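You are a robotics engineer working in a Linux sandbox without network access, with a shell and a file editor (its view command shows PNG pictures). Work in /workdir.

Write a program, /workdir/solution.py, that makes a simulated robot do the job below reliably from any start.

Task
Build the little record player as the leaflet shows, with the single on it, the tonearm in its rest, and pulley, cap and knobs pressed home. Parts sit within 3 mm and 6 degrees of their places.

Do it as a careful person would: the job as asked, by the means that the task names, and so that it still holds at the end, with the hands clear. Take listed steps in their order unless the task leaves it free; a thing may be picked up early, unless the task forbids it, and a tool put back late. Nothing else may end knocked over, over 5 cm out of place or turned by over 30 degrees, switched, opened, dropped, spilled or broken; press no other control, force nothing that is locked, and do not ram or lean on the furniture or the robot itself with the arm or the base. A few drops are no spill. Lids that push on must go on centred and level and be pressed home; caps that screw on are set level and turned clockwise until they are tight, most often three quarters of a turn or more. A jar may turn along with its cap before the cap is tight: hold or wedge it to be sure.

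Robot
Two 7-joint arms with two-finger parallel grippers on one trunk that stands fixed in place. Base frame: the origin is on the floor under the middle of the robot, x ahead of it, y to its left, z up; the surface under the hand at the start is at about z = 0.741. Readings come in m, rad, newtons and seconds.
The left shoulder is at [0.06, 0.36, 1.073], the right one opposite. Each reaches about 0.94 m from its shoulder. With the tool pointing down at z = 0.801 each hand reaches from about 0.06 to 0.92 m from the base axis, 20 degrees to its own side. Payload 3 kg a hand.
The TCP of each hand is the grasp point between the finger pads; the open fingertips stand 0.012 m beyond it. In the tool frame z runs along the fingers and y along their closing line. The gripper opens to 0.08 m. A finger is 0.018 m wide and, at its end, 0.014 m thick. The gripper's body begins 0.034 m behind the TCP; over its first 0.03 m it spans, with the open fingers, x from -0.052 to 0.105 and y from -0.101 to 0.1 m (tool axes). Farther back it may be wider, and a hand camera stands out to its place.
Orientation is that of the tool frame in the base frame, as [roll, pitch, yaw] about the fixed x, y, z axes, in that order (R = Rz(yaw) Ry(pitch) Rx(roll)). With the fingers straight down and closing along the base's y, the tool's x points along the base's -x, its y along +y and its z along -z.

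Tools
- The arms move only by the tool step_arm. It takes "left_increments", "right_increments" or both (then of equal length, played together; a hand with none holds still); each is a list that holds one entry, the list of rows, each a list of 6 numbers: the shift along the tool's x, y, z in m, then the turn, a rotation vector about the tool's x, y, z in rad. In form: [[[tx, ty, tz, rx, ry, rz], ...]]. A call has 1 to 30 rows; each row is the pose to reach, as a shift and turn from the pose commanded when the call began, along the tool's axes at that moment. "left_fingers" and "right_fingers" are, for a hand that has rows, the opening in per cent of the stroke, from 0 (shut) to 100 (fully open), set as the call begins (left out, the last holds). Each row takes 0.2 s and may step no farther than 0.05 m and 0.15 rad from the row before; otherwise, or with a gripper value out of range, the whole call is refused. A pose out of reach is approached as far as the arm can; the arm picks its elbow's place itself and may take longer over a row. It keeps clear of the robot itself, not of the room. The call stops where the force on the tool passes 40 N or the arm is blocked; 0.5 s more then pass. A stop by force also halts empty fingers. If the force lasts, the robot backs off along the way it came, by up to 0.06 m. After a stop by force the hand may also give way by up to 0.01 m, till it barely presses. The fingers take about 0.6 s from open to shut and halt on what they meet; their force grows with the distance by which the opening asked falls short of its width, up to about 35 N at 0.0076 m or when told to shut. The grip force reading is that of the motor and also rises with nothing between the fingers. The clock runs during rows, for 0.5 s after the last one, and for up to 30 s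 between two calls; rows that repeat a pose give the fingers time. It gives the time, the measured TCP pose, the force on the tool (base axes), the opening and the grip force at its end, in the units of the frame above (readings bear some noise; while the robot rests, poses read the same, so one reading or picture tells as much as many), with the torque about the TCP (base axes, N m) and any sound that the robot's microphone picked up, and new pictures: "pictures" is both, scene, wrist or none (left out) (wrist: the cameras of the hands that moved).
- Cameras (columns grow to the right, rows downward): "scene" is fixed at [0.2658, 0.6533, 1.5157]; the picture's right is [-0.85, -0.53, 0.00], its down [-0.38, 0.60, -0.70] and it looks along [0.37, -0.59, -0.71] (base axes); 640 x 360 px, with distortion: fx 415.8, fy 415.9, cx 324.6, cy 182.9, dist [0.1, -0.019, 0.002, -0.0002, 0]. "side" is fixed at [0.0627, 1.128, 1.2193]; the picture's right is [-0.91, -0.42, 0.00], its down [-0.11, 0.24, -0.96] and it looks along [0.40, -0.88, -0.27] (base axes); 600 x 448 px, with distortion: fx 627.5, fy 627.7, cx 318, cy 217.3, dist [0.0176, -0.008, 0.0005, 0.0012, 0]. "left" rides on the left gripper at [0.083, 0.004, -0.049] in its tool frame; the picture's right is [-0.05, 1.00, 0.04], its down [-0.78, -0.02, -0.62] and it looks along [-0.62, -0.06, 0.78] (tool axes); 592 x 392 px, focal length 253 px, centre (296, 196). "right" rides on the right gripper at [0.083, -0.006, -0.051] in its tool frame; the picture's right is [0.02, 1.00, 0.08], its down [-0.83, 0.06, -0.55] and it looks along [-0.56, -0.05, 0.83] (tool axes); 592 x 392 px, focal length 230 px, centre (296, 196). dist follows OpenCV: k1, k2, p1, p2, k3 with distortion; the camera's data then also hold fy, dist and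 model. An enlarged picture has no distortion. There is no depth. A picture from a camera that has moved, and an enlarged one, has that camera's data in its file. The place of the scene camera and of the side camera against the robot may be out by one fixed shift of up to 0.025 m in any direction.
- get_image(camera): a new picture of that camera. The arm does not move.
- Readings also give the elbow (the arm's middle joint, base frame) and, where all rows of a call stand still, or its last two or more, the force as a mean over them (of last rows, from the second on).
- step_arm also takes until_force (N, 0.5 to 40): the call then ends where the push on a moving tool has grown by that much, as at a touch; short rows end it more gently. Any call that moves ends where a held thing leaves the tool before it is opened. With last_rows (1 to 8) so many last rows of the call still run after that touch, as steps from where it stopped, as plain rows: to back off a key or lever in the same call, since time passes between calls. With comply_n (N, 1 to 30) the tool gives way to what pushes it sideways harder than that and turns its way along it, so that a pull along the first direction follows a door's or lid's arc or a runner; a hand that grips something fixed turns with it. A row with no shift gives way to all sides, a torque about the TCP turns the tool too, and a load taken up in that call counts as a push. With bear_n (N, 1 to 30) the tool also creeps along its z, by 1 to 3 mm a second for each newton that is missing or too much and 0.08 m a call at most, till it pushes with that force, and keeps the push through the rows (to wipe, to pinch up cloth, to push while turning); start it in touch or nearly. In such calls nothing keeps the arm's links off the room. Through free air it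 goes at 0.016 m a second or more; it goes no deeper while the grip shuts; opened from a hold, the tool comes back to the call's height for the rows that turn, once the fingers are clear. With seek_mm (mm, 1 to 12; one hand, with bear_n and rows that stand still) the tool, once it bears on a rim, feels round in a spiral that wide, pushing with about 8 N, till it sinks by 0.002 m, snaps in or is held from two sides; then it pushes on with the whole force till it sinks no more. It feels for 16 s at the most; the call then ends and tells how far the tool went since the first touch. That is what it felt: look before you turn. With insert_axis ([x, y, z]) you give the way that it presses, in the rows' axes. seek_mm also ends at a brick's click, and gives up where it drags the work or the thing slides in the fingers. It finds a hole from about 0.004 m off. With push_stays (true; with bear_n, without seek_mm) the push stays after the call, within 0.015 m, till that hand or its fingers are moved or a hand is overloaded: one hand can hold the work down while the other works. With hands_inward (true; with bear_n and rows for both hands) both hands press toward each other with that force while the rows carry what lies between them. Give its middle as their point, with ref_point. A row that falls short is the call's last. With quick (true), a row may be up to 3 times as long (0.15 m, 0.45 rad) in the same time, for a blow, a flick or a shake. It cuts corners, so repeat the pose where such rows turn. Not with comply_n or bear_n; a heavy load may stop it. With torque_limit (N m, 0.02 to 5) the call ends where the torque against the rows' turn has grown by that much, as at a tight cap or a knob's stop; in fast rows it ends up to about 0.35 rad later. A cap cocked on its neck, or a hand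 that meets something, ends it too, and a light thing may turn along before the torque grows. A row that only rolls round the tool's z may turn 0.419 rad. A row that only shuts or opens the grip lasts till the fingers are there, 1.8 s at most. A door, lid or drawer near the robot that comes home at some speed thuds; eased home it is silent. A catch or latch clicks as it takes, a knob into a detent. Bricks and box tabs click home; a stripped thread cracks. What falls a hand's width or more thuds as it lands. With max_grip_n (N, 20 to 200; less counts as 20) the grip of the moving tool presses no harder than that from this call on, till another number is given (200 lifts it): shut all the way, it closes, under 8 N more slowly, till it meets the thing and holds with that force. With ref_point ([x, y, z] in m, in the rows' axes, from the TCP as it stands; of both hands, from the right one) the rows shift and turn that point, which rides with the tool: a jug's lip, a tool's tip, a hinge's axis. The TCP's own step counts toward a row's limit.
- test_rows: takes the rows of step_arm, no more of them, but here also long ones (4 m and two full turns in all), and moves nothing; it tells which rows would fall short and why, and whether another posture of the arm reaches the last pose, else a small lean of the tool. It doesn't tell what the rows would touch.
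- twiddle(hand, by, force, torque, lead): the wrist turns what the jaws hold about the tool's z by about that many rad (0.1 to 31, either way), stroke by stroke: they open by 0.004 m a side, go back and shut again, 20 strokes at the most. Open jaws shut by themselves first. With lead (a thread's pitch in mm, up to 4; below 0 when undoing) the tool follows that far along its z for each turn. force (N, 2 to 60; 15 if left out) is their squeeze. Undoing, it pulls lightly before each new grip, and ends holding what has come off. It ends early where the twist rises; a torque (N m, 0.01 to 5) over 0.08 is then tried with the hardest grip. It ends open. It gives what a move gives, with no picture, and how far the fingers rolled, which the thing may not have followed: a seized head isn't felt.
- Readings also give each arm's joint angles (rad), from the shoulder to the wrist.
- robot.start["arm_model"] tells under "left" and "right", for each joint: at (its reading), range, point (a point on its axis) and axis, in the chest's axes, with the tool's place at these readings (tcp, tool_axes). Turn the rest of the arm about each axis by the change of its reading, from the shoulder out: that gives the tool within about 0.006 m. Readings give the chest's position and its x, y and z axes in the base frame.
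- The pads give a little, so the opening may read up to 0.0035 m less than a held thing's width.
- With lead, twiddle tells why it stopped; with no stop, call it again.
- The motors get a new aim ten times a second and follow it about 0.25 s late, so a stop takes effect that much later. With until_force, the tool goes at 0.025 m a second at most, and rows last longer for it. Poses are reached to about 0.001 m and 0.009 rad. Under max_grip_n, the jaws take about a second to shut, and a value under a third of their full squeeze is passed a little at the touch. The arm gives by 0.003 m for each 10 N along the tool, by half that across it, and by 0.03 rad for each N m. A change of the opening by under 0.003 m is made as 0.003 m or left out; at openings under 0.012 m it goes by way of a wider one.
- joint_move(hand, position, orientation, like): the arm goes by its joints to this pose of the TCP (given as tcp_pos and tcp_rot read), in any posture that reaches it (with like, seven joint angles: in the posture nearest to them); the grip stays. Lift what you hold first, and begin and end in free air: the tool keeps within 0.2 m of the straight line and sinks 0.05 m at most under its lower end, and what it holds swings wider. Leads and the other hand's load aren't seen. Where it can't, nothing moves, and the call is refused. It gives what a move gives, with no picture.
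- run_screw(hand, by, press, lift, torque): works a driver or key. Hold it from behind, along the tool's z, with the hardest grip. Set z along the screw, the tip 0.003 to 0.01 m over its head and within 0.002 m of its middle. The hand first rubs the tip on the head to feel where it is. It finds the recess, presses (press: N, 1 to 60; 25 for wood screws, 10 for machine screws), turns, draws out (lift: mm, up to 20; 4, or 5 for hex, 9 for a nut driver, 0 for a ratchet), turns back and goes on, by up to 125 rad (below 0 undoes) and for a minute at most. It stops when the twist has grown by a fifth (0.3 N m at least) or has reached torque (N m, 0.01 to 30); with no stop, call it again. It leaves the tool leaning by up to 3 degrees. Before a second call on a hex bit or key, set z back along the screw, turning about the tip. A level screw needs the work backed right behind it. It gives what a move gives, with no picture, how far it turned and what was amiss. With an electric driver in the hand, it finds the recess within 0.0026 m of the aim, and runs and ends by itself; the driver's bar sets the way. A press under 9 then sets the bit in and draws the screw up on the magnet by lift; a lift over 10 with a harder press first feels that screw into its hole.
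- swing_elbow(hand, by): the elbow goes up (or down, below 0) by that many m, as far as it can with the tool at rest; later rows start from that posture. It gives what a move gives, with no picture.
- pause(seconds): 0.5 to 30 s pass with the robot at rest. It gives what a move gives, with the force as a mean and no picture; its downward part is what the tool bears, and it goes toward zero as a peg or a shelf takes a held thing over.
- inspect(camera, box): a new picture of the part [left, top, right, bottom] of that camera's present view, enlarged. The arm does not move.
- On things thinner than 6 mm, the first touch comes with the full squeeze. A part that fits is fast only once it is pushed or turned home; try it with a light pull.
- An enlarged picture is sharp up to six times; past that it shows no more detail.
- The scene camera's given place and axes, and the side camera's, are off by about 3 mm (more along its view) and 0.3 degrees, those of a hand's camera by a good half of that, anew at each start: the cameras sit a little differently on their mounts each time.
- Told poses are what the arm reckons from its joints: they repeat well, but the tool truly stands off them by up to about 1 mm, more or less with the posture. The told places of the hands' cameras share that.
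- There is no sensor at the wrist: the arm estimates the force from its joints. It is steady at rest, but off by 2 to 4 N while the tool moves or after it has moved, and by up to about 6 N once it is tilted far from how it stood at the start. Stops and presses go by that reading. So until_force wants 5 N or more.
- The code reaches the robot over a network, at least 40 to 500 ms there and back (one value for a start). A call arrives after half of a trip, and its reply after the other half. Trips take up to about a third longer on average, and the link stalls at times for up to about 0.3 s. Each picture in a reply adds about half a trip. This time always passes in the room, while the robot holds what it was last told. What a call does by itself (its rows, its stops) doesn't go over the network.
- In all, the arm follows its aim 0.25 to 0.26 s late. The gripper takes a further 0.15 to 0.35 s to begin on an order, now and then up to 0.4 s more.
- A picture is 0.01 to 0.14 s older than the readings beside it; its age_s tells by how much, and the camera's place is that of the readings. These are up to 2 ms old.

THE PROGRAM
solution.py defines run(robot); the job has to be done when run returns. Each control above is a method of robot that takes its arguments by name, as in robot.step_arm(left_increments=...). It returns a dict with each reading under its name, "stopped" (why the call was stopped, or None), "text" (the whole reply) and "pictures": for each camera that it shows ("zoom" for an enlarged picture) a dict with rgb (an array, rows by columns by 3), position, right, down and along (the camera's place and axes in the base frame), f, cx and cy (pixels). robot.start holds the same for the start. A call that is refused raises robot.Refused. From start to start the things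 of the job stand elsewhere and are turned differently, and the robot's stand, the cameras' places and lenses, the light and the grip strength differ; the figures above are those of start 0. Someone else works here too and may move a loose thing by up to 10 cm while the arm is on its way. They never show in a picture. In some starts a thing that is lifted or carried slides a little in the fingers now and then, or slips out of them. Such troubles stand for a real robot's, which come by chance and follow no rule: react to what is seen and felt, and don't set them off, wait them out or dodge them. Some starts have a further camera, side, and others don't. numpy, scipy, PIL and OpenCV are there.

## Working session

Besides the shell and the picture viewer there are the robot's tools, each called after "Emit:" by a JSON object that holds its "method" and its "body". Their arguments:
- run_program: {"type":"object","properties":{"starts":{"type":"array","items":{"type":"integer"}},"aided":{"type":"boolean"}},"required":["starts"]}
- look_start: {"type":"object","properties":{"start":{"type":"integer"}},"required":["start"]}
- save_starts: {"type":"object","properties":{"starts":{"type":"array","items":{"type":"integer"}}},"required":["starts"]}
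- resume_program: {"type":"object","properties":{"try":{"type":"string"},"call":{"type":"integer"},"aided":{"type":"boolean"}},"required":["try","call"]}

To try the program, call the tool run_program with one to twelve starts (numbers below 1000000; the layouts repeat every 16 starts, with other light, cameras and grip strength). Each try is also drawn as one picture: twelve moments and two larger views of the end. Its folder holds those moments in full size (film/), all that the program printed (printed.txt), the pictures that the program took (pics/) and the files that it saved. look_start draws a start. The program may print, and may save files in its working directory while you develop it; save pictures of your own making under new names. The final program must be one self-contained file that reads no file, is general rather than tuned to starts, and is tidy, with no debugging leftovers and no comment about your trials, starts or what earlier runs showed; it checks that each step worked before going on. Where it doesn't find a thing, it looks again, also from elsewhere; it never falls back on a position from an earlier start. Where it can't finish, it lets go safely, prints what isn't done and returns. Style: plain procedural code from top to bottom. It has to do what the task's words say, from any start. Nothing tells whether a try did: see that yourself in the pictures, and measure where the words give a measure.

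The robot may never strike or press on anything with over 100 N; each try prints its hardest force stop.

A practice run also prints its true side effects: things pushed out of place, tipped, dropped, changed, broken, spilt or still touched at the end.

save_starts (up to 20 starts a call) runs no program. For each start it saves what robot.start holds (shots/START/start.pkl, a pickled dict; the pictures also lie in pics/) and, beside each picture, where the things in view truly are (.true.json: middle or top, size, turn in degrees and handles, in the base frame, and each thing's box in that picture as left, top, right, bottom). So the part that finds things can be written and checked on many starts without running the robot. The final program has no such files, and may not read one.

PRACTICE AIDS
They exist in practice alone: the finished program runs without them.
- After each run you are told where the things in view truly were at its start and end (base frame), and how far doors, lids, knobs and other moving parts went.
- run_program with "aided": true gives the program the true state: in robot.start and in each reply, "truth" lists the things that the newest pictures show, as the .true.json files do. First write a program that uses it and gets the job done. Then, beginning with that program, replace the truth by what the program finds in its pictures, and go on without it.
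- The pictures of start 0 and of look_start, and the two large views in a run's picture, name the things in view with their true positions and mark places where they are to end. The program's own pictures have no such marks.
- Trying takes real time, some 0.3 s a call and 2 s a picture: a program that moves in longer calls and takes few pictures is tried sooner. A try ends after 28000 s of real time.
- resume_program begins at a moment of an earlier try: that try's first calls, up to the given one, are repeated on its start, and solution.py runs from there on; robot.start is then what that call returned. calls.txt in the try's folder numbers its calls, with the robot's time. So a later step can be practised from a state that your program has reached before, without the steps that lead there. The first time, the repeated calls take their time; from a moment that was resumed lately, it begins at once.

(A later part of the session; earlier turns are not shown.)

View /workdir/runs/034_start163/film.png

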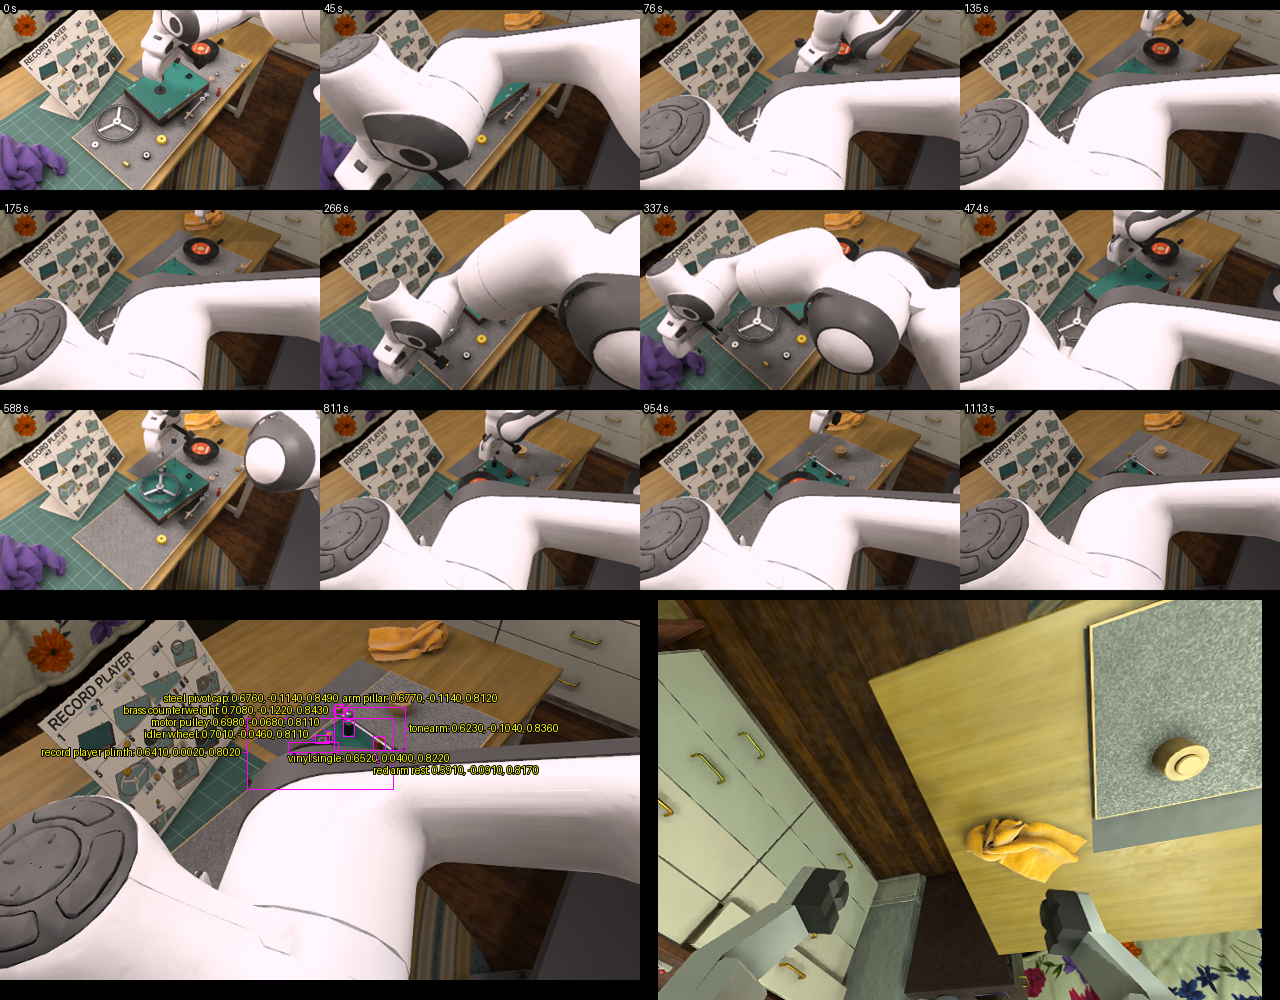

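Emit:
{"method": "run_program", "body": {"starts": [168,169,170,171]}}

```text
start 168: the program ran to its end; ended at 1227 s after 597 calls; force stops 0; side effects: none; picture: runs/035_start168/film.png
truly, at the start (base frame, m): record player plinth middle [0.589, -0.021, 0.805], turned -101.0 degrees; idler wheel middle [0.681, 0.153, 0.764], turned -10.0 degrees; white bearing ring middle [0.407, 0.113, 0.763], turned -6.0 degrees; spoked platter middle [0.571, 0.284, 0.767], turned 179.0 degrees; yellow single adaptor middle [0.43, 0.149, 0.765], turned -67.0 degrees; vinyl single middle [0.597, -0.297, 0.793], turned 94.0 degrees; arm pillar middle [0.442, -0.196, 0.773], turned -38.0 degrees; red arm rest middle [0.36, -0.179, 0.769], turned 116.0 degrees; tonearm middle [0.426, -0.005, 0.782], turned -180.0 degrees; brass counterweight middle [0.491, -0.201, 0.766], turned -83.0 degrees; motor pulley middle [0.547, -0.406, 0.766], turned 30.0 degrees; steel pivot cap middle [0.395, -0.388, 0.767], turned 15.0 degrees; cream knob middle [0.662, -0.213, 0.767], turned 129.0 degrees; cream knob middle [0.4, 0.315, 0.767], turned -32.0 degrees; record player leaflet middle [0.86, 0.145, 0.883], turned -81.0 degrees; record player project board middle [0.543, -0.024, 0.774], turned -90.0 degrees
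truly, at the end (base frame, m): record player plinth middle [0.588, -0.021, 0.805], turned -102.0 degrees; idler wheel middle [0.648, -0.064, 0.814], turned 8.0 degrees; white bearing ring middle [0.596, 0.016, 0.805], turned 13.0 degrees; spoked platter middle [0.596, 0.015, 0.816], turned -177.0 degrees; yellow single adaptor middle [0.596, 0.015, 0.83], turned -70.0 degrees; vinyl single middle [0.596, 0.014, 0.825], turned 111.0 degrees; arm pillar middle [0.628, -0.13, 0.815], turned -34.0 degrees; red arm rest middle [0.545, -0.113, 0.82], turned 78.0 degrees; tonearm middle [0.576, -0.124, 0.838], turned -101.0 degrees; brass counterweight middle [0.658, -0.136, 0.845], turned 175.0 degrees; motor pulley middle [0.646, -0.085, 0.814], turned -90.0 degrees; steel pivot cap middle [0.628, -0.13, 0.85], turned 19.0 degrees; cream knob middle [0.5, -0.053, 0.812], turned 119.0 degrees; cream knob middle [0.532, 0.105, 0.812], turned -44.0 degrees; purple band t-shirt middle [0.728, 0.556, 0.793], its own corners (two of the hem, then the upper outer ends) [[0.597, 0.558, 0.754], [0.736, 0.581, 0.751], [0.624, 0.435, 0.751], [0.65, 0.621, 0.751]], the middle of its top edge [0.856, 0.526, 0.755], 13% lying open; duster middle [0.706, -0.598, 0.765], its own corners [[0.648, -0.577, 0.762], [0.653, -0.659, 0.75], [0.787, -0.533, 0.75], [0.736, -0.461, 0.752]], 32% lying open
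The record player is built.

start 169: the program ran to its end; ended at 1303 s after 635 calls; force stops 0; side effects: none; picture: runs/035_start169/film.png
truly, at the start (base frame, m): record player plinth middle [0.638, 0.038, 0.798], turned -95.0 degrees; idler wheel middle [0.494, 0.302, 0.756], turned 17.0 degrees; white bearing ring middle [0.429, 0.215, 0.755], turned 147.0 degrees; spoked platter middle [0.629, 0.303, 0.759], turned -136.0 degrees; yellow single adaptor middle [0.482, 0.164, 0.758], turned 17.0 degrees; vinyl single middle [0.689, -0.246, 0.785], turned 113.0 degrees; arm pillar middle [0.548, -0.353, 0.765], turned 43.0 degrees; red arm rest middle [0.495, -0.255, 0.77], turned -87.0 degrees; tonearm middle [0.485, 0.022, 0.774], turned -173.0 degrees; brass counterweight middle [0.645, -0.396, 0.749], turned 50.0 degrees; motor pulley middle [0.645, 0.196, 0.758], turned -148.0 degrees; steel pivot cap middle [0.482, -0.327, 0.75], turned 66.0 degrees; cream knob middle [0.482, -0.116, 0.759], turned 95.0 degrees; cream knob middle [0.596, -0.212, 0.759], turned -126.0 degrees; record player project board middle [0.604, 0.017, 0.766], turned -83.0 degrees; duster middle [0.845, -0.518, 0.757], its own corners [[0.785, -0.505, 0.754], [0.801, -0.585, 0.743], [0.917, -0.443, 0.743], [0.857, -0.378, 0.745]], 32% lying open
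truly, at the end (base frame, m): record player plinth middle [0.638, 0.038, 0.798], turned -95.0 degrees; idler wheel middle [0.702, 0.002, 0.807], turned 11.0 degrees; white bearing ring middle [0.642, 0.075, 0.797], turned 141.0 degrees; spoked platter middle [0.642, 0.075, 0.808], turned -140.0 degrees; yellow single adaptor middle [0.642, 0.075, 0.822], turned 12.0 degrees; vinyl single middle [0.641, 0.076, 0.817], turned 148.0 degrees; arm pillar middle [0.69, -0.065, 0.807], turned 38.0 degrees; red arm rest middle [0.606, -0.058, 0.812], turned -95.0 degrees; tonearm middle [0.638, -0.065, 0.831], turned -96.0 degrees; brass counterweight middle [0.721, -0.069, 0.837], turned 104.0 degrees; motor pulley middle [0.703, -0.019, 0.806], turned 126.0 degrees; steel pivot cap middle [0.69, -0.066, 0.842], turned 61.0 degrees; cream knob middle [0.569, 0.157, 0.804], turned 89.0 degrees; cream knob middle [0.554, -0.003, 0.804], turned -118.0 degrees; purple band t-shirt middle [0.717, 0.629, 0.786], its own corners (two of the hem, then the upper outer ends) [[0.587, 0.614, 0.747], [0.722, 0.655, 0.744], [0.63, 0.496, 0.743], [0.631, 0.684, 0.743]], the middle of its top edge [0.848, 0.616, 0.747], 13% lying open
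The record player is built.

start 170: the program ran to its end; ended at 1075 s after 545 calls; force stops 1, the hardest at 40 N; side effects: none; picture: runs/035_start170/film.png
truly, at the start (base frame, m): record player plinth middle [0.538, -0.177, 0.796], turned -108.0 degrees; idler wheel middle [0.387, 0.218, 0.753], turned 64.0 degrees; white bearing ring middle [0.406, 0.071, 0.753], turned 14.0 degrees; spoked platter middle [0.539, 0.101, 0.757], turned 90.0 degrees; yellow single adaptor middle [0.429, 0.012, 0.756], turned 95.0 degrees; vinyl single middle [0.536, -0.434, 0.783], turned -94.0 degrees; arm pillar middle [0.376, -0.519, 0.764], turned -162.0 degrees; red arm rest middle [0.317, -0.334, 0.759], turned -134.0 degrees; tonearm middle [0.394, -0.128, 0.772], turned 174.0 degrees; brass counterweight middle [0.416, -0.565, 0.747], turned 22.0 degrees; motor pulley middle [0.44, 0.218, 0.756], turned 30.0 degrees; steel pivot cap middle [0.622, -0.405, 0.757], turned -57.0 degrees; cream knob middle [0.44, -0.436, 0.757], turned 114.0 degrees; cream knob middle [0.472, -0.551, 0.752], turned -44.0 degrees; record player project board middle [0.509, -0.159, 0.764], turned -96.0 degrees
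truly, at the end (base frame, m): record player plinth middle [0.538, -0.178, 0.796], turned -109.0 degrees; idler wheel middle [0.592, -0.228, 0.805], turned -34.0 degrees; white bearing ring middle [0.551, -0.143, 0.796], turned 10.0 degrees; spoked platter middle [0.55, -0.143, 0.807], turned 87.0 degrees; yellow single adaptor middle [0.551, -0.143, 0.82], turned 94.0 degrees; vinyl single middle [0.551, -0.144, 0.815], turned -108.0 degrees; arm pillar middle [0.565, -0.29, 0.806], turned -165.0 degrees; red arm rest middle [0.485, -0.264, 0.811], turned -109.0 degrees; tonearm middle [0.514, -0.279, 0.829], turned -109.0 degrees; brass counterweight middle [0.595, -0.301, 0.836], turned 49.0 degrees; motor pulley middle [0.588, -0.249, 0.805], turned -46.0 degrees; steel pivot cap middle [0.565, -0.291, 0.841], turned -61.0 degrees; cream knob middle [0.498, -0.046, 0.802], turned 110.0 degrees; cream knob middle [0.447, -0.199, 0.802], turned -68.0 degrees; folded purple t-shirt middle [0.623, 0.734, 0.77], turned -94.0 degrees; folded purple t-shirt middle [0.628, 0.727, 0.749], turned -97.0 degrees
The record player is built.

start 171: the program ran to its end; ended at 962 s after 528 calls; force stops 0; side effects: none; picture: runs/035_start171/film.png
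truly, at the start (base frame, m): record player plinth middle [0.655, -0.021, 0.791], turned -93.0 degrees; idler wheel middle [0.477, 0.074, 0.747], turned 57.0 degrees; white bearing ring middle [0.477, 0.123, 0.746], turned 20.0 degrees; spoked platter middle [0.665, 0.296, 0.75], turned 88.0 degrees; yellow single adaptor middle [0.533, 0.167, 0.748], turned -82.0 degrees; vinyl single middle [0.678, -0.304, 0.777], turned 87.0 degrees; arm pillar middle [0.482, -0.115, 0.757], turned 68.0 degrees; red arm rest middle [0.448, -0.283, 0.752], turned -158.0 degrees; tonearm middle [0.511, 0.019, 0.764], turned -13.0 degrees; brass counterweight middle [0.573, -0.238, 0.749], turned -139.0 degrees; motor pulley middle [0.495, 0.268, 0.749], turned -39.0 degrees; steel pivot cap middle [0.523, -0.309, 0.75], turned 55.0 degrees; cream knob middle [0.475, -0.176, 0.75], turned -30.0 degrees; cream knob middle [0.77, -0.219, 0.75], turned 139.0 degrees; record player leaflet middle [0.947, 0.168, 0.866], turned -95.0 degrees; record player project board middle [0.629, -0.019, 0.757], turned -91.0 degrees
truly, at the end (base frame, m): record player plinth middle [0.655, -0.021, 0.791], turned -93.0 degrees; idler wheel middle [0.724, -0.056, 0.8], turned 144.0 degrees; white bearing ring middle [0.657, 0.018, 0.79], turned 18.0 degrees; spoked platter middle [0.657, 0.018, 0.802], turned 87.0 degrees; yellow single adaptor middle [0.657, 0.018, 0.816], turned -87.0 degrees; vinyl single middle [0.658, 0.018, 0.811], turned 93.0 degrees; arm pillar middle [0.714, -0.128, 0.801], turned 66.0 degrees; red arm rest middle [0.625, -0.124, 0.806], turned -93.0 degrees; tonearm middle [0.659, -0.13, 0.825], turned -93.0 degrees; brass counterweight middle [0.747, -0.13, 0.832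], turned -82.0 degrees; motor pulley middle [0.725, -0.079, 0.8], turned 119.0 degrees; steel pivot cap middle [0.714, -0.128, 0.838], turned 52.0 degrees; cream knob middle [0.576, 0.101, 0.797], turned -33.0 degrees; cream knob middle [0.567, -0.068, 0.797], turned 139.0 degrees
The record player is built.
```

```bash
cd /workdir && python - <<'E'
import re
s=open('/tmp/chk.py').read()
new='''D={
168:[(588,-21,805,-102),(648,-64,814),(596,16,805),(596,15,816),(596,15,830),(596,14,825),(628,-130,815),(545,-113,820,78),(576,-124,838,-101),(658,-136,845),(646,-85,814),(628,-130,850),(532,105,812),(500,-53,812)],
169:[(638,38,798,-95),(702,2,807),(642,75,797),(642,75,808),(642,75,822),(641,76,817),(690,-65,807),(606,-58,812,-95),(638,-65,831,-96),(721,-69,837),(703,-19,806),(690,-66,842),(569,157,804),(554,-3,804)],
170:[(538,-178,796,-109),(592,-228,805),(551,-143,796),(550,-143,807),(551,-143,820),(551,-144,815),(565,-290,806),(485,-264,811,-109),(514,-279,829,-109),(595,-301,836),(588,-249,805),(565,-291,841),(498,-46,802),(447,-199,802)],
171:[(655,-21,791,-93),(724,-56,800),(657,18,790),(657,18,802),(657,18,816),(658,18,811),(714,-128,801),(625,-124,806,-93),(659,-130,825,-93),(747,-130,832),(725,-79,800),(714,-128,838),(576,101,797),(567,-68,797)]}
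N='''
exec(re.sub(r'D=\{.*?\nN=',lambda m:new,s,flags=re.S))
E
for s in 168 169 170 171; do echo "$s: $(grep pause runs/035_start$s/calls.txt | tr '\n' ';')"; done
grep -vE "^[0-9]+ [0-9.]+ s (step_arm|inspect)$" runs/035_start170/calls.txt | head; ls runs/035_start170 runs/035_start170/film; ls runs/035_start170/pics | tail -8; cat runs/035_start170/printed.txt
cmp solution.py /tmp/sol_final3.py && echo "solution.py unchanged"; grep -n "#" solution.py | cut -c1-140
```

```text
168 scale 0.935 worst 1.9 mm (single) rest yaw 0 arm yaw 1
169 scale 0.933 worst 1.1 mm (tonearm) rest yaw 0 arm yaw -1
170 scale 0.934 worst 1.8 mm (single) rest yaw 0 arm yaw 0
171 scale 0.985 worst 1.5 mm (tonearm) rest yaw 0 arm yaw 0
168: 431 931.8 s pause;
169: 512 1064.0 s pause;
170: 
171: 
537 1060.0 s joint_move
runs/035_start170:
calls.txt
film
film.png
pics
printed.txt
solution.py

runs/035_start170/film:
00_0s.png
01_44s.png
02_72s.png
03_127s.png
04_165s.png
05_263s.png
06_331s.png
07_466s.png
08_580s.png
09_804s.png
10_944s.png
11_1075s.png
585_zoom.json
585_zoom.png
590_zoom.json
590_zoom.png
592_zoom.json
592_zoom.png
594_zoom.json
594_zoom.png
The record player is built.
solution.py unchanged
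17:# What has been measured so far in this run: readings, cameras, the kit's scale and where things are.
21:# ---------------------------------------------------------------- frames
83:# ---------------------------------------------------------------- the kit
166:# The board carries the stands of the tonearm and the single.
206:# Per part: width between the fingers, low and high end of the band to grip, its foot, and the top of what it goes on.
207:# The last four are pieces of the tonearm by which it can be gripped.
217:# The leaflet's order, with each part's middle in the plinth's frame.
233:# Small parts' colours against the grey felt: ranges of log brightness, log red to green and log green to blue.
244:# ---------------------------------------------------------------- height map
290:# ---------------------------------------------------------------- outlines in pictures
485:# ---------------------------------------------------------------- arms
491:# Sections of a finger in the tool's frame (mm): z, half width, and inner and outer face from the pad's face.
495:# The rest of the hand, a little enlarged: its body, the box behind it, the camera and the wrist.
681:# ---------------------------------------------------------------- hand cameras
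780:# ---------------------------------------------------------------- finding things
1173:# ---------------------------------------------------------------- choosing grips
1424:# ---------------------------------------------------------------- handling a part with one hand
1426:# The ways a part can slip between the pads: shifts and turns in the tool's axes.
1588:# ---------------------------------------------------------------- moving the single while its hole is filled
1590:# The way of the single's rim as it is tipped over the peg and pushed on till it leans on the stand: rise and push.
1672:# ---------------------------------------------------------------- the job
```

View /workdir/runs/035_start170/film.png

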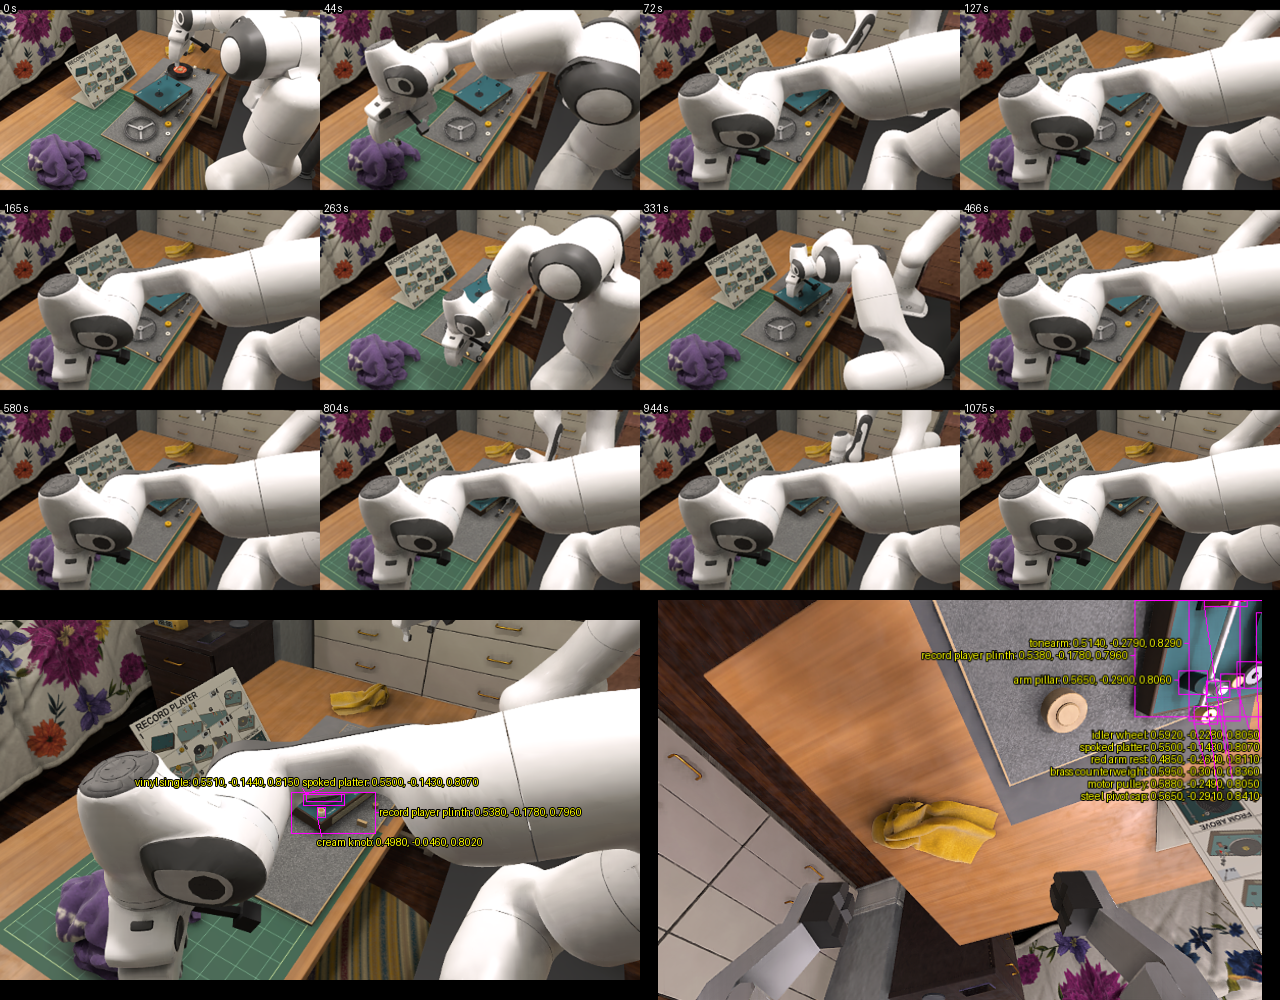

